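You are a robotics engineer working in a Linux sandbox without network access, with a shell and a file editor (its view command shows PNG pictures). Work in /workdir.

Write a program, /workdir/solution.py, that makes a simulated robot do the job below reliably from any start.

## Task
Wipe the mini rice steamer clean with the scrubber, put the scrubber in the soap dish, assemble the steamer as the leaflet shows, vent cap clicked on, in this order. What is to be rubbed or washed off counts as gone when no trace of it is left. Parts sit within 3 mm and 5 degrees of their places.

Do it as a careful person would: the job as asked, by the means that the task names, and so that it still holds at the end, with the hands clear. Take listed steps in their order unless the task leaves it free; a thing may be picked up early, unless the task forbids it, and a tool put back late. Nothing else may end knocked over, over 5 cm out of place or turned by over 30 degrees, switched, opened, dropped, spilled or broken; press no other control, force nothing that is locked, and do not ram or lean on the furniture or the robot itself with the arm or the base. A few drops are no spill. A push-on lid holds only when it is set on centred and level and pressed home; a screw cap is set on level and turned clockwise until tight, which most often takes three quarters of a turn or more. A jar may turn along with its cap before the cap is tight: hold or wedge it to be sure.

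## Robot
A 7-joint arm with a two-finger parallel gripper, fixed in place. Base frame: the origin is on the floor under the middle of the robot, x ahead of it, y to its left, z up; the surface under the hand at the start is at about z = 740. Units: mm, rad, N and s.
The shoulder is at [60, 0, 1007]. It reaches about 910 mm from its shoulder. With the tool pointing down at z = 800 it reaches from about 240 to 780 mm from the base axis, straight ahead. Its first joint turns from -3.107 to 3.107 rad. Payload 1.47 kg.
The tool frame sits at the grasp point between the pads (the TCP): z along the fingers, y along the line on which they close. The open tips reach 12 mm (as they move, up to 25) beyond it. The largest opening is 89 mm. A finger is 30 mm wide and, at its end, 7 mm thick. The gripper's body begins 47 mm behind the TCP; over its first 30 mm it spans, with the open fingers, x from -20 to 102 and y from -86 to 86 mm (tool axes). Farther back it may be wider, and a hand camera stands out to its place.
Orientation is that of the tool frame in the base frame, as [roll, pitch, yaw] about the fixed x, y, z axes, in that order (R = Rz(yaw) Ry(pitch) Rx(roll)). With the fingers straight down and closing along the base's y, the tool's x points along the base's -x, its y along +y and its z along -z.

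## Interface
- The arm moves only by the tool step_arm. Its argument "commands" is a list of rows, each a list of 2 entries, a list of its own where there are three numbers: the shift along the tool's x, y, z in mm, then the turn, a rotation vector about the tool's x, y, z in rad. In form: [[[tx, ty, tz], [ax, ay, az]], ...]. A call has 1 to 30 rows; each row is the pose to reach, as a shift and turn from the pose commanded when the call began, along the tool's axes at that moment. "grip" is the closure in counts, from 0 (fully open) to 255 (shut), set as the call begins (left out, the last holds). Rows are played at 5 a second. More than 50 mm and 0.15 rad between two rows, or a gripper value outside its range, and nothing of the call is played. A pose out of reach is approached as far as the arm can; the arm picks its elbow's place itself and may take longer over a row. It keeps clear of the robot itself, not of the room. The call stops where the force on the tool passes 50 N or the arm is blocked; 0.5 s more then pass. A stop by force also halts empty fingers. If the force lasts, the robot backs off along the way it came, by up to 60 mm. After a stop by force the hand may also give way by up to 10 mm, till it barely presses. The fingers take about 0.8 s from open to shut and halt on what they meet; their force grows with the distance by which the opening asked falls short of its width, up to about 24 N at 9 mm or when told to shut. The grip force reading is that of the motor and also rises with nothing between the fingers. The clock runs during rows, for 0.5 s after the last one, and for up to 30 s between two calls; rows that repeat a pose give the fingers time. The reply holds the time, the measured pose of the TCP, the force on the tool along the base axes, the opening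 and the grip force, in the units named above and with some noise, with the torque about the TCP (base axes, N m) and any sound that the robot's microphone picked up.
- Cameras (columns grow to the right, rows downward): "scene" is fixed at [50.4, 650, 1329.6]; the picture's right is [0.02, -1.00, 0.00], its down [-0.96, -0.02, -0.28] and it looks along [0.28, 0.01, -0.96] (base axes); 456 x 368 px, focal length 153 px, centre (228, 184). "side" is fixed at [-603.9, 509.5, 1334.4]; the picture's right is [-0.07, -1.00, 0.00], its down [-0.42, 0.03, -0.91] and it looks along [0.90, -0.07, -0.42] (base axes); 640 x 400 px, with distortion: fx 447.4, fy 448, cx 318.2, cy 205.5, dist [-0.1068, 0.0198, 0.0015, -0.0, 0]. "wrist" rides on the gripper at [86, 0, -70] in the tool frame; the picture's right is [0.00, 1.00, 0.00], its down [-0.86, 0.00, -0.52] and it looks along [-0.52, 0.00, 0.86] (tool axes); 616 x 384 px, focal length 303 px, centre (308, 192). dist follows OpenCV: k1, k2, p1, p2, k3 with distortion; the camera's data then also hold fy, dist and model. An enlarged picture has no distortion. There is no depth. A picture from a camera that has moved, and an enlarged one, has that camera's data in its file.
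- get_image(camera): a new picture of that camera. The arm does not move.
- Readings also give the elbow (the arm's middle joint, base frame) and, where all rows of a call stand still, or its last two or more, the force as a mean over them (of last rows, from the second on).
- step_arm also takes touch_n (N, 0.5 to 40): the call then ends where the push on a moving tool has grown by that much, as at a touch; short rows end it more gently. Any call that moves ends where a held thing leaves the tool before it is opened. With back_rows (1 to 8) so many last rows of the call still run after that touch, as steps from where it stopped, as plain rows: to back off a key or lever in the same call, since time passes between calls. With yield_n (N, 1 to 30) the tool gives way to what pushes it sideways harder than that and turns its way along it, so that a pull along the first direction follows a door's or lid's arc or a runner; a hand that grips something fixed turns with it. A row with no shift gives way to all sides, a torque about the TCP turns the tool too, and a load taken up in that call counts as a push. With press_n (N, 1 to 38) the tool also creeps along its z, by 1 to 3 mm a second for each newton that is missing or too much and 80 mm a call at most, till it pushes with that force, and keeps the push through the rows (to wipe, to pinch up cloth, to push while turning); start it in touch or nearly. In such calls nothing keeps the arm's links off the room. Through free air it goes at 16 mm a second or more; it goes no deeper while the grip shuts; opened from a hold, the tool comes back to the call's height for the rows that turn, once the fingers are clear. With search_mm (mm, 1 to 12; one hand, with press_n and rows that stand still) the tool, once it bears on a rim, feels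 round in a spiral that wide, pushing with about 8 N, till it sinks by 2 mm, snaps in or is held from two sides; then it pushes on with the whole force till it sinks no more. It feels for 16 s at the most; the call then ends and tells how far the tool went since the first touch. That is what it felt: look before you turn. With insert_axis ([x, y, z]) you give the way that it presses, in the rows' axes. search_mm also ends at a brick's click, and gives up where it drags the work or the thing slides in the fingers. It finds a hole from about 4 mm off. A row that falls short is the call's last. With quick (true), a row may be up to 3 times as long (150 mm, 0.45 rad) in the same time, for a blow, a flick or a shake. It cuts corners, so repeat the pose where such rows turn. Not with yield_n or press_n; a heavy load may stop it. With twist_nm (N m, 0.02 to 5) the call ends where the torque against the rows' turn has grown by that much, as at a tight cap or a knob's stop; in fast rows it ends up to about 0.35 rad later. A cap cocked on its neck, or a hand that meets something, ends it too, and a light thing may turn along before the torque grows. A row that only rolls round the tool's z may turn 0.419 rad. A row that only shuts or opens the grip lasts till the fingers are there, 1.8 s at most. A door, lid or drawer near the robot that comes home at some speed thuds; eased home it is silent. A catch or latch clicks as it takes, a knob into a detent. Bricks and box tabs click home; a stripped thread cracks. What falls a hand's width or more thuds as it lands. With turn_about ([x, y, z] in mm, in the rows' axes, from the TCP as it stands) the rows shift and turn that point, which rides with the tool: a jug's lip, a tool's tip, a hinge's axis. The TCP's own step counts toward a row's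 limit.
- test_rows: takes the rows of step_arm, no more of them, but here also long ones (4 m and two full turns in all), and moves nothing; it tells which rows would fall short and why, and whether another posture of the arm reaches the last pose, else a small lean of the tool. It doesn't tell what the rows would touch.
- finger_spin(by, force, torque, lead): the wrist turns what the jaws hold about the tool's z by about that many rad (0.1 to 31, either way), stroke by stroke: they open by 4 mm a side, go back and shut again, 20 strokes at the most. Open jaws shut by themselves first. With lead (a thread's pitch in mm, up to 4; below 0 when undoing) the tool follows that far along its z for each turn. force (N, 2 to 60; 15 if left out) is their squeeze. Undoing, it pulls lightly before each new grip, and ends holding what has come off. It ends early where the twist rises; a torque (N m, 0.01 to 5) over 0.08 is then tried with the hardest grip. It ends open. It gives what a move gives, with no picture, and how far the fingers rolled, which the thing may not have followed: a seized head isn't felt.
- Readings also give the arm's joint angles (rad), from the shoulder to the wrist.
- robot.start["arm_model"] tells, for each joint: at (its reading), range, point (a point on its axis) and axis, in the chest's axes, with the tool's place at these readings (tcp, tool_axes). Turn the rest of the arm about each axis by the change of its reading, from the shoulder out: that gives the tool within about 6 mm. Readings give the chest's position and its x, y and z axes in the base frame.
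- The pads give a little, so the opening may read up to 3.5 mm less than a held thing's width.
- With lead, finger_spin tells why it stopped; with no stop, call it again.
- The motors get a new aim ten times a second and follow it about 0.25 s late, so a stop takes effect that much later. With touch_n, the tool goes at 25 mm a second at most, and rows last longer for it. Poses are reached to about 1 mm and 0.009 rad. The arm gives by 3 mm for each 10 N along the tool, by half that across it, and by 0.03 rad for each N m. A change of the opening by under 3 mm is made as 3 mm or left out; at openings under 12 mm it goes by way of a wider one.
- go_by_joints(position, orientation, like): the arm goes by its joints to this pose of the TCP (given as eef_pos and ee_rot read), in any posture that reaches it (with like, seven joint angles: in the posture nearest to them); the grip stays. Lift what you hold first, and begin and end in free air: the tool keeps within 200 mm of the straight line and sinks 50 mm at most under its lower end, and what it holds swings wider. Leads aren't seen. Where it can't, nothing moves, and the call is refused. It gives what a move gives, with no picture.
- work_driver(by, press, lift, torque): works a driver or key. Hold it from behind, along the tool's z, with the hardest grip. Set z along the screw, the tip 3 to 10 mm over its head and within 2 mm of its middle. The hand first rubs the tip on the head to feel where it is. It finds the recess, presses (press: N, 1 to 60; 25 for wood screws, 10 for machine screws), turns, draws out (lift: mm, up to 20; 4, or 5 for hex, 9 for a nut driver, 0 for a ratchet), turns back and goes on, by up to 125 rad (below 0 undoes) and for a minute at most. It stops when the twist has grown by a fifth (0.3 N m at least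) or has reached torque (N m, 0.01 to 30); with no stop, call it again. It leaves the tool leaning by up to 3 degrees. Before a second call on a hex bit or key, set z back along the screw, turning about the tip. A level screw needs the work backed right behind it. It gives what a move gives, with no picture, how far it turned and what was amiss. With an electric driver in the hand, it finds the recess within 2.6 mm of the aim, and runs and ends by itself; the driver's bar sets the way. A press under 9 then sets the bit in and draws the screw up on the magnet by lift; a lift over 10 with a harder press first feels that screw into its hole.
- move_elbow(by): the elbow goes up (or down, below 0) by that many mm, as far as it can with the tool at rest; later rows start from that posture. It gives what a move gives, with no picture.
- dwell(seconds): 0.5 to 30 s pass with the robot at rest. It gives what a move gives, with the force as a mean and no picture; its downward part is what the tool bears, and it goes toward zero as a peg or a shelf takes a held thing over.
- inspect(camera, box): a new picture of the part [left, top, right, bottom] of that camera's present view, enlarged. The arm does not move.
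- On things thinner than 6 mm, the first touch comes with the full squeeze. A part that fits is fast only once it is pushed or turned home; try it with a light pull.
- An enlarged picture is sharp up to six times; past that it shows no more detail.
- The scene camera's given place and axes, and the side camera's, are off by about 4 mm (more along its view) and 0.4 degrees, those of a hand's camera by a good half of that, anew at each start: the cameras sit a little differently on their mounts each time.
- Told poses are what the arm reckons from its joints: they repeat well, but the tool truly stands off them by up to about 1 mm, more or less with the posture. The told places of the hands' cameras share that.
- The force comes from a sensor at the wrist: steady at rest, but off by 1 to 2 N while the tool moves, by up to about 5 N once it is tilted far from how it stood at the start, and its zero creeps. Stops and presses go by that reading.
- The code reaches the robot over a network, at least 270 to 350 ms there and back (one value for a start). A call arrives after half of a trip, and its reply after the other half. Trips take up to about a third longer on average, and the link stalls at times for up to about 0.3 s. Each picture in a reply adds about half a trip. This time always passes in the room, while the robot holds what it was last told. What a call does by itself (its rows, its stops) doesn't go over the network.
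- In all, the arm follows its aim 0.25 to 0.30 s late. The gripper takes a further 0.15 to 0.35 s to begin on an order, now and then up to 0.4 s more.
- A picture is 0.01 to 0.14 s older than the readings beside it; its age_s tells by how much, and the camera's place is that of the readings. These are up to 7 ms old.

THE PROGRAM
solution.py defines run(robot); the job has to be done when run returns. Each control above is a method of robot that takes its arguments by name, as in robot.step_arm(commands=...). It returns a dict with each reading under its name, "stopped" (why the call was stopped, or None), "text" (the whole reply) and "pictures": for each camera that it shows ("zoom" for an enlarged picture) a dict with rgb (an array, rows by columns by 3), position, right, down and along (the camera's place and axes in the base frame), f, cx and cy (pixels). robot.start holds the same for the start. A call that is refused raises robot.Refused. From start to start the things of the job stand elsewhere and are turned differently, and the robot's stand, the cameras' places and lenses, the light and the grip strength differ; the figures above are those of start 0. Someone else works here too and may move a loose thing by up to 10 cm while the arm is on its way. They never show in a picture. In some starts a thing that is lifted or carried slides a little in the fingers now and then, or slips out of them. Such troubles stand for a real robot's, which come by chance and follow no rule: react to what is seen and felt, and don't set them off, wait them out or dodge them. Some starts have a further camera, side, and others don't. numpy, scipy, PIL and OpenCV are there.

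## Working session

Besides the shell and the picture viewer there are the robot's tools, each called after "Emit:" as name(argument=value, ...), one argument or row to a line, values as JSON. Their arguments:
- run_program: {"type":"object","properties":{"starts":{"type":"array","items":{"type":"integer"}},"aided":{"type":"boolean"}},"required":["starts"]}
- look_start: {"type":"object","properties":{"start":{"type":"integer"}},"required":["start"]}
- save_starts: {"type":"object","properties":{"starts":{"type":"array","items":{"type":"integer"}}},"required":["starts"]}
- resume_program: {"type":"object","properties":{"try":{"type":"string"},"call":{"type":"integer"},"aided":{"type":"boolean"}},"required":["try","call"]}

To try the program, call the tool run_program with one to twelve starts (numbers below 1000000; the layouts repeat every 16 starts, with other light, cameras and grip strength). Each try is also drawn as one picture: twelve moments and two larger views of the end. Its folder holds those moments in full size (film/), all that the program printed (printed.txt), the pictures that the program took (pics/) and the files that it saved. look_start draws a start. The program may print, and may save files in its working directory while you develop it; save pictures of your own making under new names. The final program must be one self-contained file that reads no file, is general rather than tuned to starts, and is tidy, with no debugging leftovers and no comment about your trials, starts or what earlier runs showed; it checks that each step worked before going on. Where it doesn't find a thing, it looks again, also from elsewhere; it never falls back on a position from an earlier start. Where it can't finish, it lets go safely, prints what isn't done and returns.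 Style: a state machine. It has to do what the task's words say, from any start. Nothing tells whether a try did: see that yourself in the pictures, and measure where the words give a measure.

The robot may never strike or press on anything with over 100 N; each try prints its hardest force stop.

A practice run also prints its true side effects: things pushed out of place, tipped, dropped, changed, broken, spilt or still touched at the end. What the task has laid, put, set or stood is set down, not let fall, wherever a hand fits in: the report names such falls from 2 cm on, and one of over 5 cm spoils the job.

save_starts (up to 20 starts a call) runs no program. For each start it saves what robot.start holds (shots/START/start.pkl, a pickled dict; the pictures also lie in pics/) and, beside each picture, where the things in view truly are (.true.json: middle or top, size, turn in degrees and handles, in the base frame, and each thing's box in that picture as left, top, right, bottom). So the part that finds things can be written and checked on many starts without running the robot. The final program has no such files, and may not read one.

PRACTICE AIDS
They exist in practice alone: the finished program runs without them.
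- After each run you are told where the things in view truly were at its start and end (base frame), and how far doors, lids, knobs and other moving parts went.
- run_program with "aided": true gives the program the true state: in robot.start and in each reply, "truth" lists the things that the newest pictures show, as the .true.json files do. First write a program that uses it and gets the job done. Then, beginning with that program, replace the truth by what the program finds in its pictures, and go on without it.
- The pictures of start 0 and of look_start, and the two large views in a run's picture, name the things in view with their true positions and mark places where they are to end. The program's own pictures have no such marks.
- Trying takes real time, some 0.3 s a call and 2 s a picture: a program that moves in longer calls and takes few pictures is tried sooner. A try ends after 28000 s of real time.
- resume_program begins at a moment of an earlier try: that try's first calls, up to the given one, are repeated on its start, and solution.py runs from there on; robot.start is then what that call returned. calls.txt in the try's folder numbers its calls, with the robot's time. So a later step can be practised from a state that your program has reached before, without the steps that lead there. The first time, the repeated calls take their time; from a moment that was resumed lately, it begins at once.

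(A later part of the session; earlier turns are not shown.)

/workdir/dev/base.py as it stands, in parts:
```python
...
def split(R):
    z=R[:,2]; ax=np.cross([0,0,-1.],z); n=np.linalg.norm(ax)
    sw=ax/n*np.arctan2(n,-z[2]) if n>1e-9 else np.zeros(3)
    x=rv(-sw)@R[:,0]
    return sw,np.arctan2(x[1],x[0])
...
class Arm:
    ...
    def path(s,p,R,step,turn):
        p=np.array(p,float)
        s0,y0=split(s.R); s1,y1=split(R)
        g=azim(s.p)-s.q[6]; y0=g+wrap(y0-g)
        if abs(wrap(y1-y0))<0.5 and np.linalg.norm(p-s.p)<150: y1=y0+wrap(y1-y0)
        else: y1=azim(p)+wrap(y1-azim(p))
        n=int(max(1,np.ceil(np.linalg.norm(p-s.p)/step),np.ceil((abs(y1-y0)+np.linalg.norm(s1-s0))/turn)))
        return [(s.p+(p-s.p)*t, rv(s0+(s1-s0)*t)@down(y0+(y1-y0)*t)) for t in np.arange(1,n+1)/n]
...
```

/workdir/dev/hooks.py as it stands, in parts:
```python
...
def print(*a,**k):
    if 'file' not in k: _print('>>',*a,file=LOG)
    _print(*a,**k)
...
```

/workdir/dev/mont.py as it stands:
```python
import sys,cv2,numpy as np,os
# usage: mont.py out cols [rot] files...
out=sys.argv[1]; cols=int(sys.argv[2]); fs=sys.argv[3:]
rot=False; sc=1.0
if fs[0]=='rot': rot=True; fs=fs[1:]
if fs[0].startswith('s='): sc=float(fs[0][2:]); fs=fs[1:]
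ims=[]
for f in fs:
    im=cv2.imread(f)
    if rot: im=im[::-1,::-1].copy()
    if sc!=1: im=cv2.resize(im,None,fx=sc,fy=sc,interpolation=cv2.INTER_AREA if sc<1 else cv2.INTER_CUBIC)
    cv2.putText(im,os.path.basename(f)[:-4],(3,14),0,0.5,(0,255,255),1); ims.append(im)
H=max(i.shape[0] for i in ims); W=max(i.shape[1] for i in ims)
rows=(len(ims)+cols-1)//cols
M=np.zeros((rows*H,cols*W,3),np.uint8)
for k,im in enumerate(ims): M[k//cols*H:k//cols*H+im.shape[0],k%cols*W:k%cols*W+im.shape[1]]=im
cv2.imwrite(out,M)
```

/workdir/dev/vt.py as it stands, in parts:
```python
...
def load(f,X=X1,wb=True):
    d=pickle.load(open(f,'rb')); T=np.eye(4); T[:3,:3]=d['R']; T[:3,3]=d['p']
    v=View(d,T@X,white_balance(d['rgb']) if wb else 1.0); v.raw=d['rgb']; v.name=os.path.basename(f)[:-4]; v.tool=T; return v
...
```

View /workdir/v/a.png

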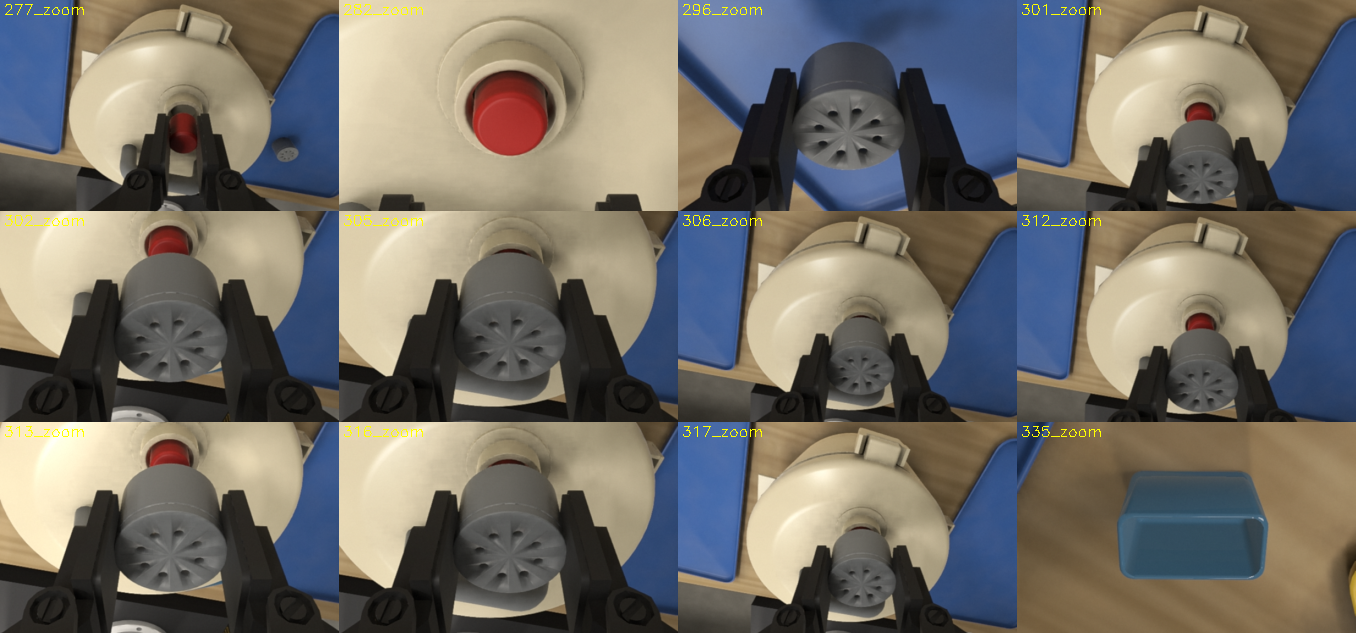

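```bash
cd /workdir && grep -l "vent cap): it does not go" runs/*/printed.txt; sed -n 265,284p runs/039_start81/calls.txt | tr '\n' ';'; echo; grep -h "## vent cap" runs/0[23]*/log.txt | awk '{print $NF}' | sort -n | uniq -c | tr '\n' ' '
cat > solution.py <<'EOF'
def run(robot):
    print(robot.start['text'])
EOF
```

```text
runs/018_start8/printed.txt
runs/020_start27/printed.txt
runs/024_start36/printed.txt
runs/024_start37/printed.txt
runs/024_start38/printed.txt
runs/039_start81/printed.txt
runs/039_start85/printed.txt
265 490.7 s inspect;266 492.2 s step_arm;267 493.5 s dwell;268 493.9 s inspect;269 494.4 s inspect;270 496.9 s step_arm;271 498.2 s dwell;272 499.6 s step_arm;273 501.0 s dwell;274 501.3 s inspect;275 501.8 s inspect;276 503.3 s step_arm;277 504.6 s dwell;278 504.9 s inspect;279 505.6 s inspect;280 508.9 s step_arm;281 510.9 s step_arm;282 512.0 s step_arm;283 514.2 s step_arm;284 515.3 s step_arm;
      1 0.8       1 0.9       7 1.0      14 1.1      12 1.2      10 1.3       5 1.4       4 1.5       2 1.6       1 1.7       1 10.1       1 16.5       1 16.6       2 16.7       1 17.2       2 17.4       1 17.5       1 20.6       1 20.7       2 20.8       1 990)]       1 991)]       1 996)] 
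```

Emit:
resume_program(
  try="039_start81",
  call=270,
  aided=true,
)

```text
start 81: the program ran to its end; ended at 497 s after 0 calls; force stops 0; side effects: mini vent cap is still touched; picture: runs/040_start81/film.png
truly, at the start (base frame, mm): scrubber middle [550.0, 252.0, 809.0], turned 85.0 degrees; mini rice steamer middle [470.0, 65.0, 812.0], turned -90.0 degrees; wand dish top [277.0, 95.0, 744.0], turned 52.0 degrees; mini steamer pot middle [322.0, 321.0, 787.0], turned 85.0 degrees; steam basket middle [330.0, -294.0, 761.0], turned 90.0 degrees; sealing ring middle [511.0, -199.0, 752.0], turned 90.0 degrees; mini steamer lid middle [500.0, 401.0, 776.0], turned 23.0 degrees; steam valve middle [368.0, 457.0, 754.0], turned 85.0 degrees; drip cup middle [286.0, -38.0, 764.0], turned -147.0 degrees; paddle holder middle [289.0, 461.0, 771.0], turned -20.0 degrees; mini rice paddle middle [511.0, -339.0, 750.0], turned 39.0 degrees; vent cap middle [372.0, -174.0, 757.0], turned 90.0 degrees; soap dish middle [277.0, 95.0, 747.0], turned 52.0 degrees
truly, at the end (base frame, mm): scrubber middle [277.0, 95.0, 809.0], turned 124.0 degrees; mini rice steamer middle [470.0, 65.0, 812.0], turned -90.0 degrees; wand dish top [277.0, 95.0, 744.0], turned 52.0 degrees; mini steamer pot middle [469.0, 68.0, 829.0], turned -19.0 degrees; steam basket middle [470.0, 69.0, 858.0], turned 150.0 degrees; sealing ring middle [470.0, 67.0, 870.0], turned 121.0 degrees; mini steamer lid middle [476.0, 67.0, 903.0], turned -90.0 degrees; steam valve middle [511.0, 67.0, 911.0], turned 60.0 degrees; drip cup middle [286.0, -38.0, 764.0], turned -147.0 degrees; paddle holder middle [289.0, 461.0, 771.0], turned -20.0 degrees; mini rice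 paddle middle [511.0, -339.0, 750.0], turned 39.0 degrees; vent cap middle [511.0, 66.0, 926.0], turned 136.0 degrees; leaflet middle [773.0, 1.0, 873.0], turned -83.0 degrees; soap dish middle [277.0, 95.0, 747.0], turned 52.0 degrees; dish tray middle [422.0, 367.0, 746.0], turned -95.0 degrees; dish tray middle [428.0, -239.0, 746.0], turned -90.0 degrees
time: 496.9
eef_pos: [511.0, 66.1, 946.7]
ee_rot: [3.141, 0.0, 0.27]
force: [0.8, 0.9, -0.6]
torque: [-0.14, 0.14, -0.01]
finger_gap: 38.0
grip_force: 27.8
joint angles: [0.185, -0.023, -0.04, 2.128, -0.002, 1.037, -0.124]
elbow: [104.8, 6.1, 1300.9]
joints allow a turn about the tool's z of: [3.142, -2.793]
chest position: [0.3, 0.0, 1006.9]
chest axes: [[1.0, 0.0, 0.0], [0.0, 1.0, 0.0], [0.0, 0.0, 1.0]]
stopped in row 7: the force on the tool changed by as much as was asked; the commanded pose now lies on the row's line, as far along as the tool got
```

```bash
cd /workdir && cp dev/final_a.py solution.py && md5sum solution.py && cat > dev/plates.py <<'EOF'
import sys,glob,cv2,json,numpy as np,os
# first and last picture of the plate in each run: the zooms taken right before rubbing / before the dish
def plate_pics(d):
    fs=sorted(glob.glob(d+'/pics/*_zoom.png')); out=[]
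    for f in fs[:30]:
        im=cv2.imread(f); h,w=im.shape[:2]
        if abs(h/w-1)<0.22:
            c=im[h//4:3*h//4,w//4:3*w//4].reshape(-1,3).astype(float); m=np.median(c,0)
            if m.max()-m.min()<25 and m.mean()>60: out.append(f)
    return out
rows=[]
for d in sys.argv[2:]:
    p=plate_pics(d); print(d,[os.path.basename(f)[:3] for f in p])
    t=[cv2.resize(cv2.imread(f),(220,220),interpolation=cv2.INTER_AREA) for f in (p[0],p[-1])]
    for a,f in zip(t,(p[0],p[-1])): cv2.putText(a,d.split('start')[-1]+':'+os.path.basename(f)[:3],(2,13),0,.45,(0,255,255),1)
    rows.append(np.hstack(t))
while len(rows)%3: rows.append(0*rows[0])
cv2.imwrite(sys.argv[1],np.vstack([np.hstack(rows[i:i+3]) for i in range(0,len(rows),3)]))
EOF
rm -f v/a.png; python dev/plates.py v/a.png runs/039_start*
```

```text
955aabd9102daaa49e9e9a4f7ea48031  solution.py
runs/039_start81 []Traceback (most recent call last):
  File "/workdir/dev/plates.py", line 14, in <module>
    t=[cv2.resize(cv2.imread(f),(220,220),interpolation=cv2.INTER_AREA) for f in (p[0],p[-1])]
                                                                                  ~^^^
IndexError: list index out of range
```

View /workdir/v/a.png

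```text
The path /workdir/v/a.png does not exist. Please provide a valid path.
```

```bash
cd /workdir && rm -f v/a.png && P=runs/039_start81/pics && python dev/mont.py v/a.png 6 s=0.33 $P/0[4-9]*_zoom.png $P/10*_zoom.png; cat $P/061_zoom.json | cut -c1-500
```

```text
{"position": [441.9, 144.3, 1182.1], "right": [0.1612, -0.9869, -0.0013], "down": [-0.9234, -0.1513, 0.3527], "along": [-0.3483, -0.0556, -0.9357], "f": 1028.9, "cx": 80.3, "cy": 628.7, "age_s": 0.114}
```

View /workdir/v/a.png

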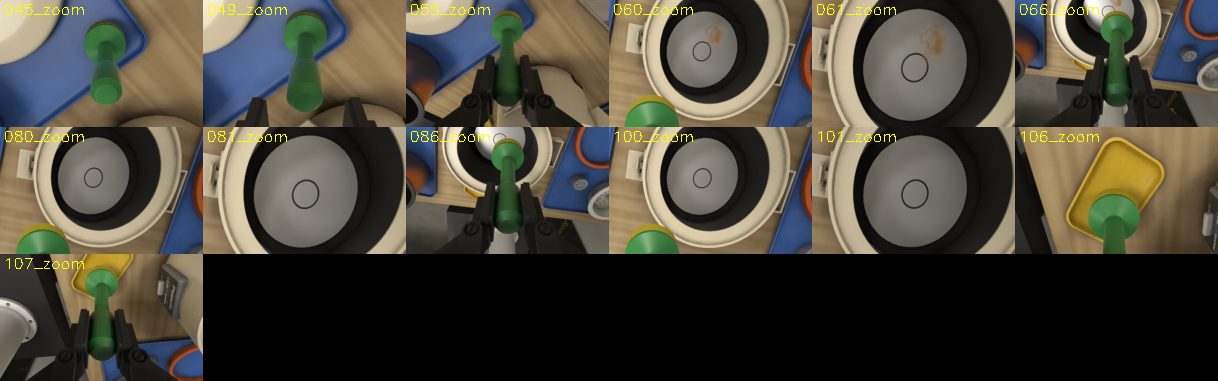

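```bash
cd /workdir && python - <<'EOF'
s=open('dev/plates.py').read()
a=s.index("        im=cv2.imread(f); h"); b=s.index("    return out")
s=s[:a]+"        j=json.load(open(f[:-3]+'json'))\n        if abs(j['position'][2]-1182)<8 and abs(j['along'][2]+.936)<.015 and j['f']>900: out.append(f)\n"+s[b:]
s=s.replace("cv2.imread(f),(220,220)","cv2.imread(f)[:,116:500],(220,220)")
open('dev/plates.py','w').write(s)
EOF
rm -f v/a.png; python dev/plates.py v/a.png runs/039_start*
```

```text
runs/039_start81 ['061', '081', '101']
runs/039_start82 ['062', '082', '102']
runs/039_start83 ['073', '093', '112']
runs/039_start84 ['070', '090', '110']
runs/039_start85 ['061', '081', '101']
runs/039_start86 ['083', '103', '122']
runs/039_start87 ['059', '079', '099']
runs/039_start88 ['076', '096', '115']
runs/039_start89 ['059', '079', '099']
runs/039_start90 ['088', '108', '127']
runs/039_start91 ['073', '093', '113']
runs/039_start92 ['090', '109', '128']
```

View /workdir/v/a.png

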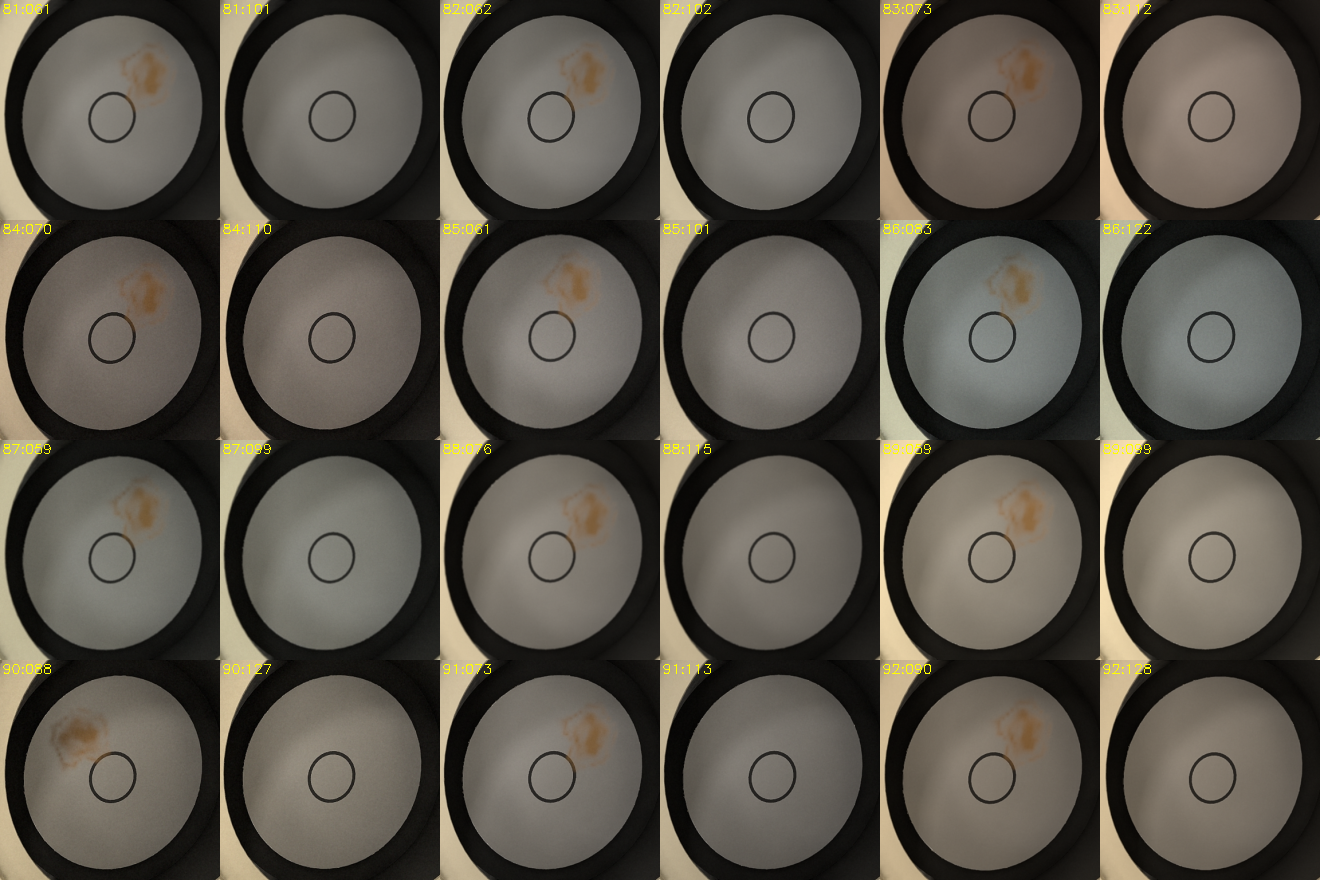

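Emit:
run_program(
  starts=[93,94,95,96,4001,50002,123459,777,31338,900011,2022,65543],
)

```text
start 93: the program ran to its end; ended at 839 s after 450 calls; force stops 0; side effects: none; picture: runs/041_start93/film.png
truly, at the start (base frame, mm): scrubber middle [382.0, 535.0, 809.0], turned 135.0 degrees; mini rice steamer middle [463.0, 339.0, 812.0], turned -55.0 degrees; wand dish top [316.0, 214.0, 744.0], turned 156.0 degrees; mini steamer pot middle [184.0, 403.0, 787.0], turned 135.0 degrees; steam basket middle [635.0, -48.0, 761.0], turned 137.0 degrees; sealing ring middle [688.0, 149.0, 752.0], turned 137.0 degrees; mini steamer lid middle [236.0, 591.0, 776.0], turned 73.0 degrees; steam valve middle [108.0, 525.0, 754.0], turned 135.0 degrees; drip cup middle [435.0, 108.0, 764.0], turned -100.0 degrees; paddle holder middle [55.0, 467.0, 771.0], turned 30.0 degrees; mini rice paddle middle [791.0, 54.0, 750.0], turned 86.0 degrees; vent cap middle [516.0, 12.0, 757.0], turned -50.0 degrees; soap dish middle [316.0, 214.0, 747.0], turned 156.0 degrees
truly, at the end (base frame, mm): scrubber middle [316.0, 214.0, 809.0], turned -9.0 degrees; mini rice steamer middle [463.0, 340.0, 812.0], turned -55.0 degrees; wand dish top [316.0, 214.0, 744.0], turned 156.0 degrees; mini steamer pot middle [461.0, 342.0, 829.0], turned 51.0 degrees; steam basket middle [461.0, 342.0, 858.0], turned 173.0 degrees; sealing ring middle [460.0, 342.0, 870.0], turned 170.0 degrees; mini steamer lid middle [467.0, 345.0, 903.0], turned -55.0 degrees; steam valve middle [495.0, 365.0, 911.0], turned 80.0 degrees; drip cup middle [522.0, 253.0, 824.0], turned 125.0 degrees; paddle holder middle [399.0, 428.0, 823.0], turned -54.0 degrees; mini rice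 paddle middle [397.0, 432.0, 880.0], turned -54.0 degrees; vent cap middle [495.0, 365.0, 915.0], turned 0.0 degrees; dish tray middle [212.0, 509.0, 746.0], turned -45.0 degrees; soap dish middle [316.0, 214.0, 747.0], turned 156.0 degrees; leaflet middle [740.0, 596.0, 873.0], turned -54.0 degrees
wipe (scrubber): it has slid too far
The steamer is clean and assembled.

start 94: the program ran to its end; ended at 774 s after 413 calls; force stops 0; side effects: none; picture: runs/041_start94/film.png
truly, at the start (base frame, mm): scrubber middle [331.0, 682.0, 809.0], turned 131.0 degrees; mini rice steamer middle [388.0, 474.0, 812.0], turned -45.0 degrees; wand dish top [242.0, 351.0, 744.0], turned -121.0 degrees; mini steamer pot middle [124.0, 565.0, 787.0], turned 131.0 degrees; steam basket middle [546.0, 97.0, 761.0], turned 135.0 degrees; sealing ring middle [606.0, 293.0, 752.0], turned 135.0 degrees; mini steamer lid middle [190.0, 749.0, 776.0], turned 69.0 degrees; steam valve middle [58.0, 693.0, 754.0], turned 131.0 degrees; drip cup middle [332.0, 263.0, 764.0], turned 86.0 degrees; paddle holder middle [0.0, 639.0, 771.0], turned 26.0 degrees; mini rice paddle middle [706.0, 195.0, 750.0], turned 84.0 degrees; vent cap middle [491.0, 212.0, 757.0], turned 135.0 degrees
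truly, at the end (base frame, mm): scrubber middle [241.0, 352.0, 809.0], turned -171.0 degrees; mini rice steamer middle [388.0, 474.0, 812.0], turned -45.0 degrees; wand dish top [242.0, 351.0, 744.0], turned -121.0 degrees; mini steamer pot middle [387.0, 474.0, 829.0], turned 42.0 degrees; steam basket middle [388.0, 474.0, 858.0], turned -180.0 degrees; sealing ring middle [387.0, 475.0, 870.0], turned 166.0 degrees; mini steamer lid middle [391.0, 479.0, 903.0], turned -46.0 degrees; steam valve middle [415.0, 504.0, 911.0], turned 104.0 degrees; drip cup middle [462.0, 399.0, 824.0], turned -45.0 degrees; paddle holder middle [310.0, 551.0, 823.0], turned -45.0 degrees; mini rice paddle middle [307.0, 555.0, 880.0], turned -45.0 degrees; vent cap middle [416.0, 504.0, 915.0], turned 165.0 degrees; dish tray middle [160.0, 669.0, 746.0], turned -49.0 degrees; soap dish middle [242.0, 351.0, 747.0], turned -121.0 degrees; leaflet middle [569.0, 746.0, 873.0], turned -49.0 degrees
The steamer is clean and assembled.

start 95: the program ran to its end; ended at 771 s after 413 calls; force stops 0; side effects: none; picture: runs/041_start95/film.png
truly, at the start (base frame, mm): scrubber middle [382.0, 535.0, 809.0], turned 135.0 degrees; mini rice steamer middle [461.0, 350.0, 812.0], turned -43.0 degrees; wand dish top [360.0, 183.0, 744.0], turned -17.0 degrees; mini steamer pot middle [184.0, 403.0, 787.0], turned 135.0 degrees; steam basket middle [622.0, -11.0, 761.0], turned 128.0 degrees; sealing ring middle [707.0, 175.0, 752.0], turned 128.0 degrees; mini steamer lid middle [236.0, 591.0, 776.0], turned 73.0 degrees; steam valve middle [108.0, 525.0, 754.0], turned 135.0 degrees; drip cup middle [522.0, 91.0, 768.0], turned 49.0 degrees; paddle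 holder middle [55.0, 467.0, 771.0], turned 30.0 degrees; mini rice paddle middle [793.0, 65.0, 750.0], turned 76.0 degrees; vent cap middle [582.0, 110.0, 757.0], turned 128.0 degrees; soap dish middle [360.0, 183.0, 747.0], turned -17.0 degrees; dish tray middle [666.0, 93.0, 746.0], turned -52.0 degrees
truly, at the end (base frame, mm): scrubber middle [359.0, 183.0, 809.0], turned 13.0 degrees; mini rice steamer middle [461.0, 350.0, 812.0], turned -43.0 degrees; wand dish top [360.0, 183.0, 744.0], turned -17.0 degrees; mini steamer pot middle [460.0, 351.0, 829.0], turned 62.0 degrees; steam basket middle [460.0, 352.0, 858.0], turned 175.0 degrees; sealing ring middle [460.0, 351.0, 870.0], turned 158.0 degrees; mini steamer lid middle [464.0, 356.0, 903.0], turned -44.0 degrees; steam valve middle [488.0, 381.0, 911.0], turned 92.0 degrees; drip cup middle [536.0, 277.0, 824.0], turned -44.0 degrees; paddle holder middle [381.0, 425.0, 823.0], turned -43.0 degrees; mini rice paddle middle [378.0, 427.0, 880.0], turned -43.0 degrees; vent cap middle [488.0, 381.0, 915.0], turned 144.0 degrees; dish tray middle [212.0, 509.0, 746.0], turned -45.0 degrees; soap dish middle [360.0, 183.0, 747.0], turned -17.0 degrees; leaflet middle [723.0, 590.0, 873.0], turned -35.0 degrees
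The steamer is clean and assembled.

start 96: the program ran to its end; ended at 844 s after 439 calls; force stops 0; side effects: none; picture: runs/041_start96/film.png
truly, at the start (base frame, mm): scrubber middle [350.0, 709.0, 809.0], turned 135.0 degrees; mini rice steamer middle [396.0, 485.0, 812.0], turned -40.0 degrees; wand dish top [257.0, 344.0, 744.0], turned -133.0 degrees; mini steamer pot middle [151.0, 579.0, 787.0], turned 135.0 degrees; steam basket middle [561.0, 122.0, 761.0], turned 134.0 degrees; sealing ring middle [619.0, 320.0, 752.0], turned -46.0 degrees; mini steamer lid middle [205.0, 767.0, 776.0], turned 73.0 degrees; steam valve middle [76.0, 702.0, 754.0], turned 135.0 degrees; drip cup middle [332.0, 267.0, 764.0], turned -31.0 degrees; paddle holder middle [23.0, 644.0, 771.0], turned 30.0 degrees; mini rice paddle middle [722.0, 217.0, 750.0], turned 84.0 degrees; vent cap middle [508.0, 238.0, 757.0], turned 134.0 degrees
truly, at the end (base frame, mm): scrubber middle [257.0, 346.0, 809.0], turned -164.0 degrees; mini rice steamer middle [396.0, 485.0, 812.0], turned -40.0 degrees; wand dish top [257.0, 344.0, 744.0], turned -133.0 degrees; mini steamer pot middle [393.0, 486.0, 829.0], turned 65.0 degrees; steam basket middle [394.0, 487.0, 858.0], turned 170.0 degrees; sealing ring middle [393.0, 487.0, 870.0], turned -26.0 degrees; mini steamer lid middle [397.0, 491.0, 903.0], turned -40.0 degrees; steam valve middle [419.0, 518.0, 911.0], turned 109.0 degrees; drip cup middle [476.0, 417.0, 824.0], turned -40.0 degrees; paddle holder middle [310.0, 554.0, 823.0], turned -39.0 degrees; mini rice paddle middle [307.0, 556.0, 880.0], turned -39.0 degrees; vent cap middle [419.0, 518.0, 915.0], turned 169.0 degrees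; dish tray middle [180.0, 685.0, 746.0], turned -45.0 degrees; soap dish middle [257.0, 344.0, 747.0], turned -133.0 degrees; leaflet middle [684.0, 663.0, 873.0], turned -33.0 degrees
The steamer is clean and assembled.

start 4001: the program ran to its end; ended at 801 s after 422 calls; force stops 0; side effects: none; picture: runs/041_start4001/film.png
truly, at the start (base frame, mm): scrubber middle [549.0, 252.0, 809.0], turned 85.0 degrees; mini rice steamer middle [470.0, 65.0, 812.0], turned -90.0 degrees; wand dish top [277.0, 95.0, 744.0], turned 52.0 degrees; mini steamer pot middle [322.0, 321.0, 787.0], turned 85.0 degrees; steam basket middle [330.0, -294.0, 761.0], turned 90.0 degrees; sealing ring middle [511.0, -198.0, 752.0], turned 90.0 degrees; mini steamer lid middle [500.0, 401.0, 776.0], turned 23.0 degrees; steam valve middle [368.0, 457.0, 754.0], turned 85.0 degrees; drip cup middle [286.0, -38.0, 764.0], turned -147.0 degrees; paddle holder middle [289.0, 461.0, 771.0], turned -20.0 degrees; mini rice paddle middle [511.0, -338.0, 750.0], turned 39.0 degrees; vent cap middle [373.0, -174.0, 757.0], turned 90.0 degrees; dish tray middle [422.0, 367.0, 746.0], turned -95.0 degrees; soap dish middle [277.0, 95.0, 747.0], turned 52.0 degrees
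truly, at the end (base frame, mm): scrubber middle [278.0, 96.0, 809.0], turned 124.0 degrees; mini rice steamer middle [470.0, 65.0, 812.0], turned -90.0 degrees; wand dish top [277.0, 95.0, 744.0], turned 52.0 degrees; mini steamer pot middle [469.0, 69.0, 829.0], turned -19.0 degrees; steam basket middle [471.0, 70.0, 858.0], turned 150.0 degrees; sealing ring middle [470.0, 68.0, 870.0], turned 120.0 degrees; mini steamer lid middle [476.0, 67.0, 903.0], turned -90.0 degrees; steam valve middle [510.0, 67.0, 911.0], turned 59.0 degrees; drip cup middle [469.0, -40.0, 824.0], turned -91.0 degrees; paddle holder middle [469.0, 183.0, 823.0], turned 90.0 degrees; mini rice paddle middle [470.0, 180.0, 880.0], turned -89.0 degrees; vent cap middle [511.0, 67.0, 915.0], turned 135.0 degrees; dish tray middle [422.0, 367.0, 746.0], turned -95.0 degrees; soap dish middle [277.0, 95.0, 747.0], turned 52.0 degrees; leaflet middle [773.0, 1.0, 873.0], turned -83.0 degrees
The steamer is clean and assembled.

start 50002: the program ran to its end; ended at 749 s after 410 calls; force stops 0; side effects: none; picture: runs/041_start50002/film.png
truly, at the start (base frame, mm): scrubber middle [598.0, 208.0, 809.0], turned 90.0 degrees; mini rice steamer middle [522.0, 12.0, 812.0], turned -97.0 degrees; wand dish top [335.0, 10.0, 744.0], turned -90.0 degrees; mini steamer pot middle [365.0, 255.0, 787.0], turned 90.0 degrees; steam basket middle [373.0, -355.0, 761.0], turned 90.0 degrees; sealing ring middle [555.0, -261.0, 752.0], turned 90.0 degrees; mini steamer lid middle [535.0, 351.0, 776.0], turned 28.0 degrees; steam valve middle [398.0, 395.0, 754.0], turned 90.0 degrees; drip cup middle [328.0, -125.0, 764.0], turned 18.0 degrees; paddle holder middle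 [319.0, 392.0, 771.0], turned -15.0 degrees; mini rice paddle middle [554.0, -401.0, 750.0], turned 39.0 degrees; vent cap middle [417.0, -235.0, 757.0], turned 90.0 degrees
truly, at the end (base frame, mm): scrubber middle [336.0, 10.0, 809.0], turned -45.0 degrees; mini rice steamer middle [522.0, 12.0, 812.0], turned -97.0 degrees; wand dish top [335.0, 10.0, 744.0], turned -90.0 degrees; mini steamer pot middle [521.0, 15.0, 829.0], turned -8.0 degrees; steam basket middle [521.0, 15.0, 858.0], turned 142.0 degrees; sealing ring middle [522.0, 15.0, 870.0], turned 113.0 degrees; mini steamer lid middle [528.0, 13.0, 903.0], turned -97.0 degrees; steam valve middle [563.0, 9.0, 911.0], turned 53.0 degrees; drip cup middle [508.0, -92.0, 824.0], turned -97.0 degrees; paddle holder middle [534.0, 121.0, 823.0], turned -96.0 degrees; mini rice paddle middle [535.0, 126.0, 880.0], turned -96.0 degrees; vent cap middle [563.0, 9.0, 915.0], turned 128.0 degrees; dish tray middle [460.0, 310.0, 746.0], turned -90.0 degrees; leaflet middle [838.0, 122.0, 873.0], turned -75.0 degrees; soap dish middle [335.0, 10.0, 747.0], turned -90.0 degrees
The steamer is clean and assembled.

start 123459: the program ran to its end; ended at 842 s after 436 calls; force stops 0; side effects: none; picture: runs/041_start123459/film.png
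truly, at the start (base frame, mm): scrubber middle [369.0, 650.0, 809.0], turned 137.0 degrees; mini rice steamer middle [424.0, 438.0, 812.0], turned -45.0 degrees; wand dish top [304.0, 305.0, 744.0], turned 162.0 degrees; mini steamer pot middle [176.0, 511.0, 787.0], turned 137.0 degrees; steam basket middle [580.0, 64.0, 761.0], turned 133.0 degrees; sealing ring middle [649.0, 257.0, 752.0], turned 133.0 degrees; mini steamer lid middle [221.0, 701.0, 776.0], turned 75.0 degrees; steam valve middle [96.0, 630.0, 754.0], turned 137.0 degrees; drip cup middle [400.0, 228.0, 764.0], turned -140.0 degrees; paddle holder middle [45.0, 570.0, 771.0], turned 32.0 degrees; mini rice paddle middle [743.0, 153.0, 750.0], turned 81.0 degrees; vent cap middle [481.0, 131.0, 757.0], turned -14.0 degrees; soap dish middle [304.0, 305.0, 747.0], turned 162.0 degrees
truly, at the end (base frame, mm): scrubber middle [304.0, 305.0, 809.0], turned -150.0 degrees; mini rice steamer middle [424.0, 438.0, 812.0], turned -45.0 degrees; wand dish top [305.0, 305.0, 744.0], turned 162.0 degrees; mini steamer pot middle [421.0, 441.0, 829.0], turned 62.0 degrees; steam basket middle [423.0, 441.0, 858.0], turned 178.0 degrees; sealing ring middle [421.0, 440.0, 870.0], turned 160.0 degrees; mini steamer lid middle [427.0, 444.0, 903.0], turned -45.0 degrees; steam valve middle [451.0, 469.0, 911.0], turned 91.0 degrees; drip cup middle [497.0, 364.0, 824.0], turned 135.0 degrees; paddle holder middle [346.0, 516.0, 823.0], turned -45.0 degrees; mini rice paddle middle [343.0, 518.0, 880.0], turned -45.0 degrees; vent cap middle [452.0, 468.0, 915.0], turned 1.0 degrees; dish tray middle [200.0, 618.0, 746.0], turned -43.0 degrees; soap dish middle [305.0, 305.0, 747.0], turned 162.0 degrees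; leaflet middle [677.0, 740.0, 873.0], turned -43.0 degrees
pick (sealing ring): the sealing ring is no longer where it was
The steamer is clean and assembled.

start 777: the program ran to its end; ended at 857 s after 451 calls; force stops 0; side effects: none; picture: runs/041_start777/film.png
truly, at the start (base frame, mm): scrubber middle [348.0, 634.0, 809.0], turned 133.0 degrees; mini rice steamer middle [411.0, 431.0, 812.0], turned -45.0 degrees; wand dish top [299.0, 317.0, 744.0], turned -43.0 degrees; mini steamer pot middle [145.0, 509.0, 787.0], turned 133.0 degrees; steam basket middle [571.0, 67.0, 761.0], turned 133.0 degrees; sealing ring middle [651.0, 249.0, 752.0], turned 133.0 degrees; mini steamer lid middle [204.0, 695.0, 776.0], turned 71.0 degrees; steam valve middle [74.0, 634.0, 754.0], turned 133.0 degrees; drip cup middle [442.0, 176.0, 768.0], turned 131.0 degrees; paddle holder middle [19.0, 578.0, 771.0], turned 28.0 degrees; mini rice paddle middle [734.0, 158.0, 750.0], turned 81.0 degrees; vent cap middle [521.0, 185.0, 757.0], turned 133.0 degrees
truly, at the end (base frame, mm): scrubber middle [299.0, 316.0, 809.0], turned -165.0 degrees; mini rice steamer middle [411.0, 431.0, 812.0], turned -45.0 degrees; wand dish top [299.0, 317.0, 744.0], turned -43.0 degrees; mini steamer pot middle [408.0, 432.0, 829.0], turned 59.0 degrees; steam basket middle [408.0, 432.0, 858.0], turned 163.0 degrees; sealing ring middle [408.0, 433.0, 870.0], turned 162.0 degrees; mini steamer lid middle [413.0, 438.0, 903.0], turned -44.0 degrees; steam valve middle [438.0, 463.0, 911.0], turned 91.0 degrees; drip cup middle [484.0, 357.0, 824.0], turned 135.0 degrees; paddle holder middle [332.0, 508.0, 823.0], turned -45.0 degrees; mini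 rice paddle middle [329.0, 512.0, 880.0], turned -45.0 degrees; vent cap middle [437.0, 462.0, 916.0], turned 179.0 degrees; dish tray middle [177.0, 614.0, 746.0], turned -47.0 degrees; soap dish middle [299.0, 317.0, 747.0], turned -43.0 degrees; leaflet middle [720.0, 587.0, 873.0], turned -38.0 degrees
The steamer is clean and assembled.

start 31338: the program ran to its end; ended at 798 s after 427 calls; force stops 0; side effects: none; picture: runs/041_start31338/film.png
truly, at the start (base frame, mm): scrubber middle [276.0, 641.0, 809.0], turned 135.0 degrees; mini rice steamer middle [339.0, 454.0, 812.0], turned 44.0 degrees; wand dish top [227.0, 297.0, 744.0], turned 121.0 degrees; mini steamer pot middle [78.0, 509.0, 787.0], turned 135.0 degrees; steam basket middle [510.0, 72.0, 761.0], turned 135.0 degrees; sealing ring middle [571.0, 268.0, 752.0], turned 135.0 degrees; mini steamer lid middle [130.0, 697.0, 776.0], turned 73.0 degrees; steam valve middle [2.0, 631.0, 754.0], turned 135.0 degrees; drip cup middle [391.0, 288.0, 764.0], turned 135.0 degrees; paddle holder middle [-51.0, 573.0, 771.0], turned 30.0 degrees; mini rice paddle middle [670.0, 169.0, 750.0], turned 84.0 degrees; vent cap middle [456.0, 188.0, 757.0], turned 135.0 degrees
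truly, at the end (base frame, mm): scrubber middle [227.0, 297.0, 809.0], turned -164.0 degrees; mini rice steamer middle [339.0, 454.0, 812.0], turned 44.0 degrees; wand dish top [227.0, 297.0, 744.0], turned 121.0 degrees; mini steamer pot middle [338.0, 453.0, 829.0], turned 134.0 degrees; steam basket middle [338.0, 454.0, 858.0], turned -177.0 degrees; sealing ring middle [338.0, 452.0, 870.0], turned 149.0 degrees; mini steamer lid middle [333.0, 457.0, 903.0], turned 45.0 degrees; steam valve middle [308.0, 481.0, 911.0], turned 106.0 degrees; drip cup middle [414.0, 526.0, 824.0], turned -136.0 degrees; paddle holder middle [261.0, 376.0, 823.0], turned 44.0 degrees; mini rice paddle middle [257.0, 372.0, 880.0], turned 44.0 degrees; vent cap middle [308.0, 481.0, 915.0], turned 166.0 degrees; soap dish middle [227.0, 297.0, 747.0], turned 121.0 degrees; dish tray middle [106.0, 615.0, 746.0], turned -45.0 degrees; dish tray middle [541.0, 181.0, 746.0], turned -45.0 degrees
The steamer is clean and assembled.

start 900011: the program ran to its end; ended at 828 s after 440 calls; force stops 0; side effects: none; picture: runs/041_start900011/film.png
truly, at the start (base frame, mm): scrubber middle [276.0, 641.0, 809.0], turned 135.0 degrees; mini rice steamer middle [341.0, 451.0, 812.0], turned -43.0 degrees; wand dish top [197.0, 342.0, 744.0], turned 125.0 degrees; mini steamer pot middle [78.0, 509.0, 787.0], turned 135.0 degrees; steam basket middle [508.0, 49.0, 761.0], turned -116.0 degrees; sealing ring middle [566.0, 271.0, 752.0], turned 135.0 degrees; mini steamer lid middle [130.0, 697.0, 776.0], turned 73.0 degrees; steam valve middle [2.0, 631.0, 754.0], turned 135.0 degrees; drip cup middle [298.0, 226.0, 764.0], turned -142.0 degrees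; paddle holder middle [-51.0, 573.0, 771.0], turned 30.0 degrees; mini rice paddle middle [666.0, 172.0, 750.0], turned 84.0 degrees; vent cap middle [382.0, 128.0, 757.0], turned 40.0 degrees
truly, at the end (base frame, mm): scrubber middle [197.0, 342.0, 809.0], turned -175.0 degrees; mini rice steamer middle [341.0, 451.0, 812.0], turned -43.0 degrees; wand dish top [197.0, 342.0, 744.0], turned 125.0 degrees; mini steamer pot middle [337.0, 454.0, 829.0], turned 47.0 degrees; steam basket middle [337.0, 455.0, 858.0], turned -50.0 degrees; sealing ring middle [339.0, 452.0, 870.0], turned -177.0 degrees; mini steamer lid middle [343.0, 456.0, 903.0], turned -42.0 degrees; steam valve middle [367.0, 483.0, 911.0], turned 107.0 degrees; drip cup middle [417.0, 379.0, 824.0], turned 137.0 degrees; paddle holder middle [260.0, 525.0, 823.0], turned -43.0 degrees; mini rice paddle middle [256.0, 529.0, 880.0], turned -43.0 degrees; vent cap middle [367.0, 482.0, 915.0], turned 89.0 degrees; dish tray middle [106.0, 615.0, 746.0], turned -45.0 degrees; soap dish middle [197.0, 342.0, 747.0], turned 125.0 degrees; leaflet middle [537.0, 712.0, 873.0], turned -42.0 degrees
The steamer is clean and assembled.

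start 2022: the program ran to its end; ended at 822 s after 420 calls; force stops 0; side effects: none; picture: runs/041_start2022/film.png
truly, at the start (base frame, mm): scrubber middle [546.0, 150.0, 809.0], turned 88.0 degrees; mini rice steamer middle [472.0, -35.0, 812.0], turned -87.0 degrees; wand dish top [280.0, -13.0, 744.0], turned -15.0 degrees; mini steamer pot middle [315.0, 207.0, 787.0], turned 88.0 degrees; steam basket middle [330.0, -398.0, 761.0], turned 85.0 degrees; sealing ring middle [519.0, -319.0, 752.0], turned 85.0 degrees; mini steamer lid middle [489.0, 296.0, 776.0], turned 26.0 degrees; steam valve middle [354.0, 345.0, 754.0], turned 88.0 degrees; drip cup middle [322.0, -233.0, 768.0], turned 52.0 degrees; paddle holder middle [275.0, 345.0, 771.0], turned -17.0 degrees; mini rice paddle middle [507.0, -459.0, 750.0], turned 33.0 degrees; vent cap middle [383.0, -283.0, 757.0], turned 85.0 degrees; soap dish middle [280.0, -13.0, 747.0], turned -15.0 degrees
truly, at the end (base frame, mm): scrubber middle [280.0, -12.0, 809.0], turned 134.0 degrees; mini rice steamer middle [472.0, -35.0, 812.0], turned -87.0 degrees; wand dish top [280.0, -13.0, 744.0], turned -15.0 degrees; mini steamer pot middle [471.0, -31.0, 829.0], turned 2.0 degrees; steam basket middle [471.0, -31.0, 858.0], turned 133.0 degrees; sealing ring middle [471.0, -33.0, 870.0], turned 117.0 degrees; mini steamer lid middle [478.0, -32.0, 903.0], turned -88.0 degrees; steam valve middle [514.0, -31.0, 911.0], turned 47.0 degrees; drip cup middle [477.0, -139.0, 824.0], turned 93.0 degrees; paddle holder middle [467.0, 75.0, 823.0], turned -87.0 degrees; mini rice paddle middle [467.0, 80.0, 880.0], turned -87.0 degrees; vent cap middle [513.0, -31.0, 915.0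], turned 117.0 degrees; dish tray middle [413.0, 258.0, 746.0], turned -92.0 degrees; soap dish middle [280.0, -13.0, 747.0], turned -15.0 degrees; leaflet middle [779.0, -21.0, 873.0], turned -79.0 degrees
pick (basket): the basket is no longer where it was
The steamer is clean and assembled.

start 65543: the program ran to its end; ended at 774 s after 406 calls; force stops 0; side effects: none; picture: runs/041_start65543/film.png
truly, at the start (base frame, mm): scrubber middle [637.0, 195.0, 809.0], turned 88.0 degrees; mini rice steamer middle [514.0, 14.0, 812.0], turned -87.0 degrees; wand dish top [347.0, 52.0, 744.0], turned -94.0 degrees; mini steamer pot middle [406.0, 251.0, 787.0], turned 88.0 degrees; steam basket middle [367.0, -349.0, 761.0], turned 90.0 degrees; sealing ring middle [548.0, -254.0, 752.0], turned 90.0 degrees; mini steamer lid middle [579.0, 341.0, 776.0], turned 26.0 degrees; steam valve middle [444.0, 390.0, 754.0], turned 88.0 degrees; drip cup middle [352.0, -121.0, 764.0], turned 137.0 degrees; paddle holder middle [365.0, 389.0, 771.0], turned -17.0 degrees; mini rice paddle middle [548.0, -394.0, 750.0], turned 39.0 degrees; vent cap middle [395.0, -235.0, 757.0], turned 7.0 degrees; dish tray middle [503.0, 303.0, 746.0], turned -92.0 degrees; soap dish middle [347.0, 52.0, 747.0], turned -94.0 degrees
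truly, at the end (base frame, mm): scrubber middle [347.0, 51.0, 809.0], turned 129.0 degrees; mini rice steamer middle [514.0, 14.0, 812.0], turned -87.0 degrees; wand dish top [347.0, 52.0, 744.0], turned -94.0 degrees; mini steamer pot middle [513.0, 17.0, 829.0], turned 2.0 degrees; steam basket middle [513.0, 18.0, 858.0], turned 138.0 degrees; sealing ring middle [514.0, 16.0, 870.0], turned 108.0 degrees; mini steamer lid middle [520.0, 17.0, 903.0], turned -87.0 degrees; steam valve middle [556.0, 17.0, 911.0], turned 50.0 degrees; drip cup middle [518.0, -90.0, 824.0], turned 93.0 degrees; paddle holder middle [507.0, 132.0, 823.0], turned 93.0 degrees; mini rice paddle middle [507.0, 127.0, 880.0], turned -87.0 degrees; vent cap middle [555.0, 18.0, 915.0], turned 24.0 degrees; soap dish middle [347.0, 52.0, 747.0], turned -94.0 degrees; dish tray middle [503.0, 303.0, 746.0], turned -92.0 degrees; leaflet middle [842.0, -85.0, 873.0], turned -88.0 degrees
The steamer is clean and assembled.
```

```bash
cd /workdir && for s in 4001 65543; do ls runs/041_start$s/pics | grep png | sed 's/.png//' | tail -32 | tr '\n' ' '; echo; ls runs/041_start$s/pics | grep png | sed 's/.png//' | head -16 | tr '\n' ' '; echo; done; ls runs/041_start4001/film; grep -h "holder" runs/038_start7[0-2]/log.txt | grep FIT | cut -c1-150
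```

```text
306_zoom 309_zoom 311_zoom 327_zoom 330_zoom 337_zoom 343_zoom 344_zoom 347_zoom 348_zoom 353_zoom 359_zoom 363_zoom 368_zoom 373_zoom 374_zoom 377_zoom 378_zoom 384_zoom 390_zoom 394_zoom 401_wrist 406_wrist 416_zoom 419_zoom 426_wrist 433_zoom 434_wrist 437_wrist 438_zoom 457_zoom 469_zoom 
000_scene 000_side 000_wrist 005_wrist 009_wrist 014_wrist 019_wrist 024_wrist 028_wrist 032_wrist 037_wrist 043_zoom 046_zoom 053_zoom 058_zoom 059_zoom 
299_zoom 302_zoom 303_zoom 318_zoom 321_zoom 327_zoom 332_zoom 333_zoom 336_zoom 337_zoom 343_zoom 349_zoom 352_zoom 357_zoom 363_zoom 364_zoom 367_zoom 368_zoom 377_zoom 384_zoom 387_zoom 392_wrist 397_wrist 407_zoom 410_zoom 420_wrist 427_zoom 428_wrist 431_wrist 434_wrist 435_zoom 452_zoom 
000_scene 000_side 000_wrist 005_wrist 010_wrist 014_wrist 019_wrist 023_wrist 027_wrist 031_wrist 035_wrist 041_zoom 044_zoom 051_zoom 056_zoom 057_zoom 
00_0s.png
01_32s.png
02_87s.png
03_113s.png
04_145s.png
05_185s.png
06_262s.png
07_326s.png
08_404s.png
09_500s.png
10_687s.png
11_801s.png
FIT 085_pick_holder 1.00 n297 [275.7 345.  771.1] y-17.1 t0.0 d [-0.  -0.8  1.1] [ 0.   0.  -1.5] T [275.0, 345.0, 771.0] y-17.0 t0 z[744.0, 799.0]
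FIT 086_pick_holder 1.00 n287 [276.1 345.  771.2] y-17.1 t0.0 d [ 0.4 -0.   0.1] [0. 0. 0.] T [275.0, 345.0, 771.0] y-17.0 t0 z[744.0, 799.0]
FIT 087_pick_holder 1.00 n584 [275.6 345.1 771.7] y-17.1 t0.0 d [-0.5  0.1  0.4] [0. 0. 0.] T [275.0, 345.0, 771.0] y-17.0 t0 z[744.0, 799.0]
FIT 088_measure_held_holder 0.99 n237 [275.8 344.7 801.4] y-17.1 t0.3 d [-0.4  0.1  0.4] [-0.  -0.3 -0. ] T [275.0, 345.0, 802.0] y-17.0 t0 z[774.0, 8
FIT 090_measure_held_holder 0.95 n237 [465.   74.6 890.4] y-87.1 t0.1 d [-0.  0.  0.] [ 0.  -0.  -0.1] T [465.0, 75.0, 891.0] y-87.0 t0 z[863.0, 918.0
FIT 091_measure_held_holder 0.92 n236 [466.4  74.1 871.4] y-87.1 t0.4 d [ 0.   0.  -0.1] [ 0.1 -0.   0. ] T [466.0, 75.0, 871.0] y-87.0 t0 z[844.0, 89
FIT 093_check_holder 1.00 n266 [466.6  74.4 823.3] y-87.5 t0.2 d [ 0.2  0.1 -1. ] [-0.2 -0.1 -0.3] T [466.0, 75.0, 823.0] y-88.0 t0 z[796.0, 851.0]
FIT 103_measure_base_holder 0.99 n221 [466.2  74.4 823.6] y-87.5 t0.0 d [-0.4 -0.   0.3] [ 0.   0.  -0.3] T [466.0, 75.0, 823.0] y-88.0 t0 z[796.0, 85
FIT 106_measure_base_holder 1.00 n157 [466.4  74.3 823.6] y-87.5 t0.0 d [ 0.3 -0.   0. ] [ 0.  0. -0.] T [466.0, 75.0, 823.0] y-88.0 t0 z[796.0, 851.0
FIT 085_pick_holder 1.00 n296 [366.2 389.6 770.5] y-17.0 t0.0 d [ 0.9 -0.4  1.7] [ 0.   0.  -0.7] T [365.0, 389.0, 771.0] y-17.0 t0 z[744.0, 799.0]
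FIT 086_pick_holder 1.00 n288 [366.2 389.4 770.6] y-17.0 t0.0 d [ 0.  -0.1  0.1] [ 0.  0. -0.] T [365.0, 389.0, 771.0] y-17.0 t0 z[744.0, 799.0]
FIT 087_pick_holder 1.00 n583 [366.1 389.5 770.6] y-17.0 t0.0 d [-0.1  0.1  0.1] [ 0.  0. -0.] T [365.0, 389.0, 771.0] y-17.0 t0 z[744.0, 799.0]
FIT 088_measure_held_holder 0.99 n237 [366.  389.7 801.2] y-17.1 t0.5 d [-0.3 -0.2  0. ] [ 0.  -0.4  0.1] T [365.0, 390.0, 802.0] y-17.0 t0 z[774.0, 8
FIT 090_measure_held_holder 0.93 n237 [507.3 123.1 890.3] y-87.0 t0.3 d [-0.  0.  0.] [ 0.   0.1 -0. ] T [507.0, 124.0, 891.0] y-87.0 t0 z[863.0, 919.
FIT 091_measure_held_holder 0.92 n237 [507.4 123.7 870.2] y-87.0 t0.3 d [ 0.1 -0.  -0.1] [-0. -0. -0.] T [507.0, 124.0, 871.0] y-87.0 t1 z[843.0, 898.
FIT 093_check_holder 1.00 n267 [507.6 122.8 823. ] y-87.6 t0.2 d [-0.1 -0.2 -0.6] [-0.2 -0.  -0.2] T [507.0, 123.0, 823.0] y-88.0 t0 z[796.0, 851.0]
FIT 103_measure_base_holder 1.00 n222 [507.1 123.  823. ] y-87.5 t0.0 d [-0.6  0.1  0.1] [ 0.   0.  -0.1] T [507.0, 123.0, 823.0] y-88.0 t0 z[796.0, 8
FIT 106_measure_base_holder 1.00 n160 [507.3 122.8 823.1] y-87.5 t0.0 d [ 0.2 -0.1  0. ] [0.  0.  0.1] T [507.0, 123.0, 823.0] y-88.0 t0 z[796.0, 851.
FIT 091_pick_holder 1.00 n297 [-50.9 604.6 770.6] y21.7 t0.0 d [ 0.2 -0.7  0.1] [ 0.   0.  -0.4] T [-51.0, 604.0, 771.0] y22.0 t0 z[744.0, 799.0]
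FIT 092_pick_holder 1.00 n288 [-50.8 604.4 770.8] y21.6 t0.0 d [ 0.1 -0.2  0.1] [ 0.   0.  -0.1] T [-51.0, 604.0, 771.0] y22.0 t0 z[744.0, 799.0]
FIT 093_pick_holder 1.00 n585 [-50.9 604.5 770.7] y21.7 t0.0 d [-0.   0.1 -0. ] [0.  0.  0.1] T [-51.0, 604.0, 771.0] y22.0 t0 z[744.0, 799.0]
FIT 094_measure_held_holder 0.99 n239 [-51.3 605.5 800.5] y21.6 t0.6 d [-0.1  0.9 -0.2] [-0.4 -0.5  0.1] T [-52.0, 605.0, 801.0] y22.0 t0 z[774.0, 829
FIT 096_measure_held_holder 0.95 n238 [367.  567.5 889.9] y-48.3 t0.3 d [-0.   0.1  0.1] [0.1 0.  0.1] T [367.0, 568.0, 891.0] y-48.0 t1 z[863.0, 918.
FIT 097_measure_held_holder 0.94 n238 [365.6 566.8 870.4] y-47.8 t0.2 d [ 0.   0.  -0.1] [ 0. -0.  0.] T [365.0, 567.0, 871.0] y-48.0 t0 z[843.0, 899.
FIT 099_check_holder 1.00 n267 [366.3 567.5 822.8] y-47.5 t0.3 d [ 0.8  0.8 -0.8] [-0.2 -0.3  0. ] T [366.0, 568.0, 823.0] y-47.0 t0 z[796.0, 851.0]
FIT 109_measure_base_holder 0.00 n0 [366.3 567.5 822.8] y-47.5 t0.0 d [0. 0. 0.] [0. 0. 0.] T [366.0, 568.0, 823.0] y-47.0 t0 z[796.0, 851.0]
FIT 112_measure_base_holder 0.00 n0 [366.3 567.5 822.8] y-47.5 t0.0 d [0. 0. 0.] [0. 0. 0.] T [366.0, 568.0, 823.0] y-47.0 t0 z[796.0, 851.0]
```

```bash
cd /workdir && rm -f v/a.png && P=runs/041_start4001/pics && Q=runs/041_start65543/pics && python dev/mont.py v/a.png 4 s=0.55 $P/359_zoom.png $P/363_zoom.png $P/368_zoom.png $P/384_zoom.png $Q/349_zoom.png $Q/352_zoom.png $Q/357_zoom.png $Q/377_zoom.png
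```

```text
(no output)
```

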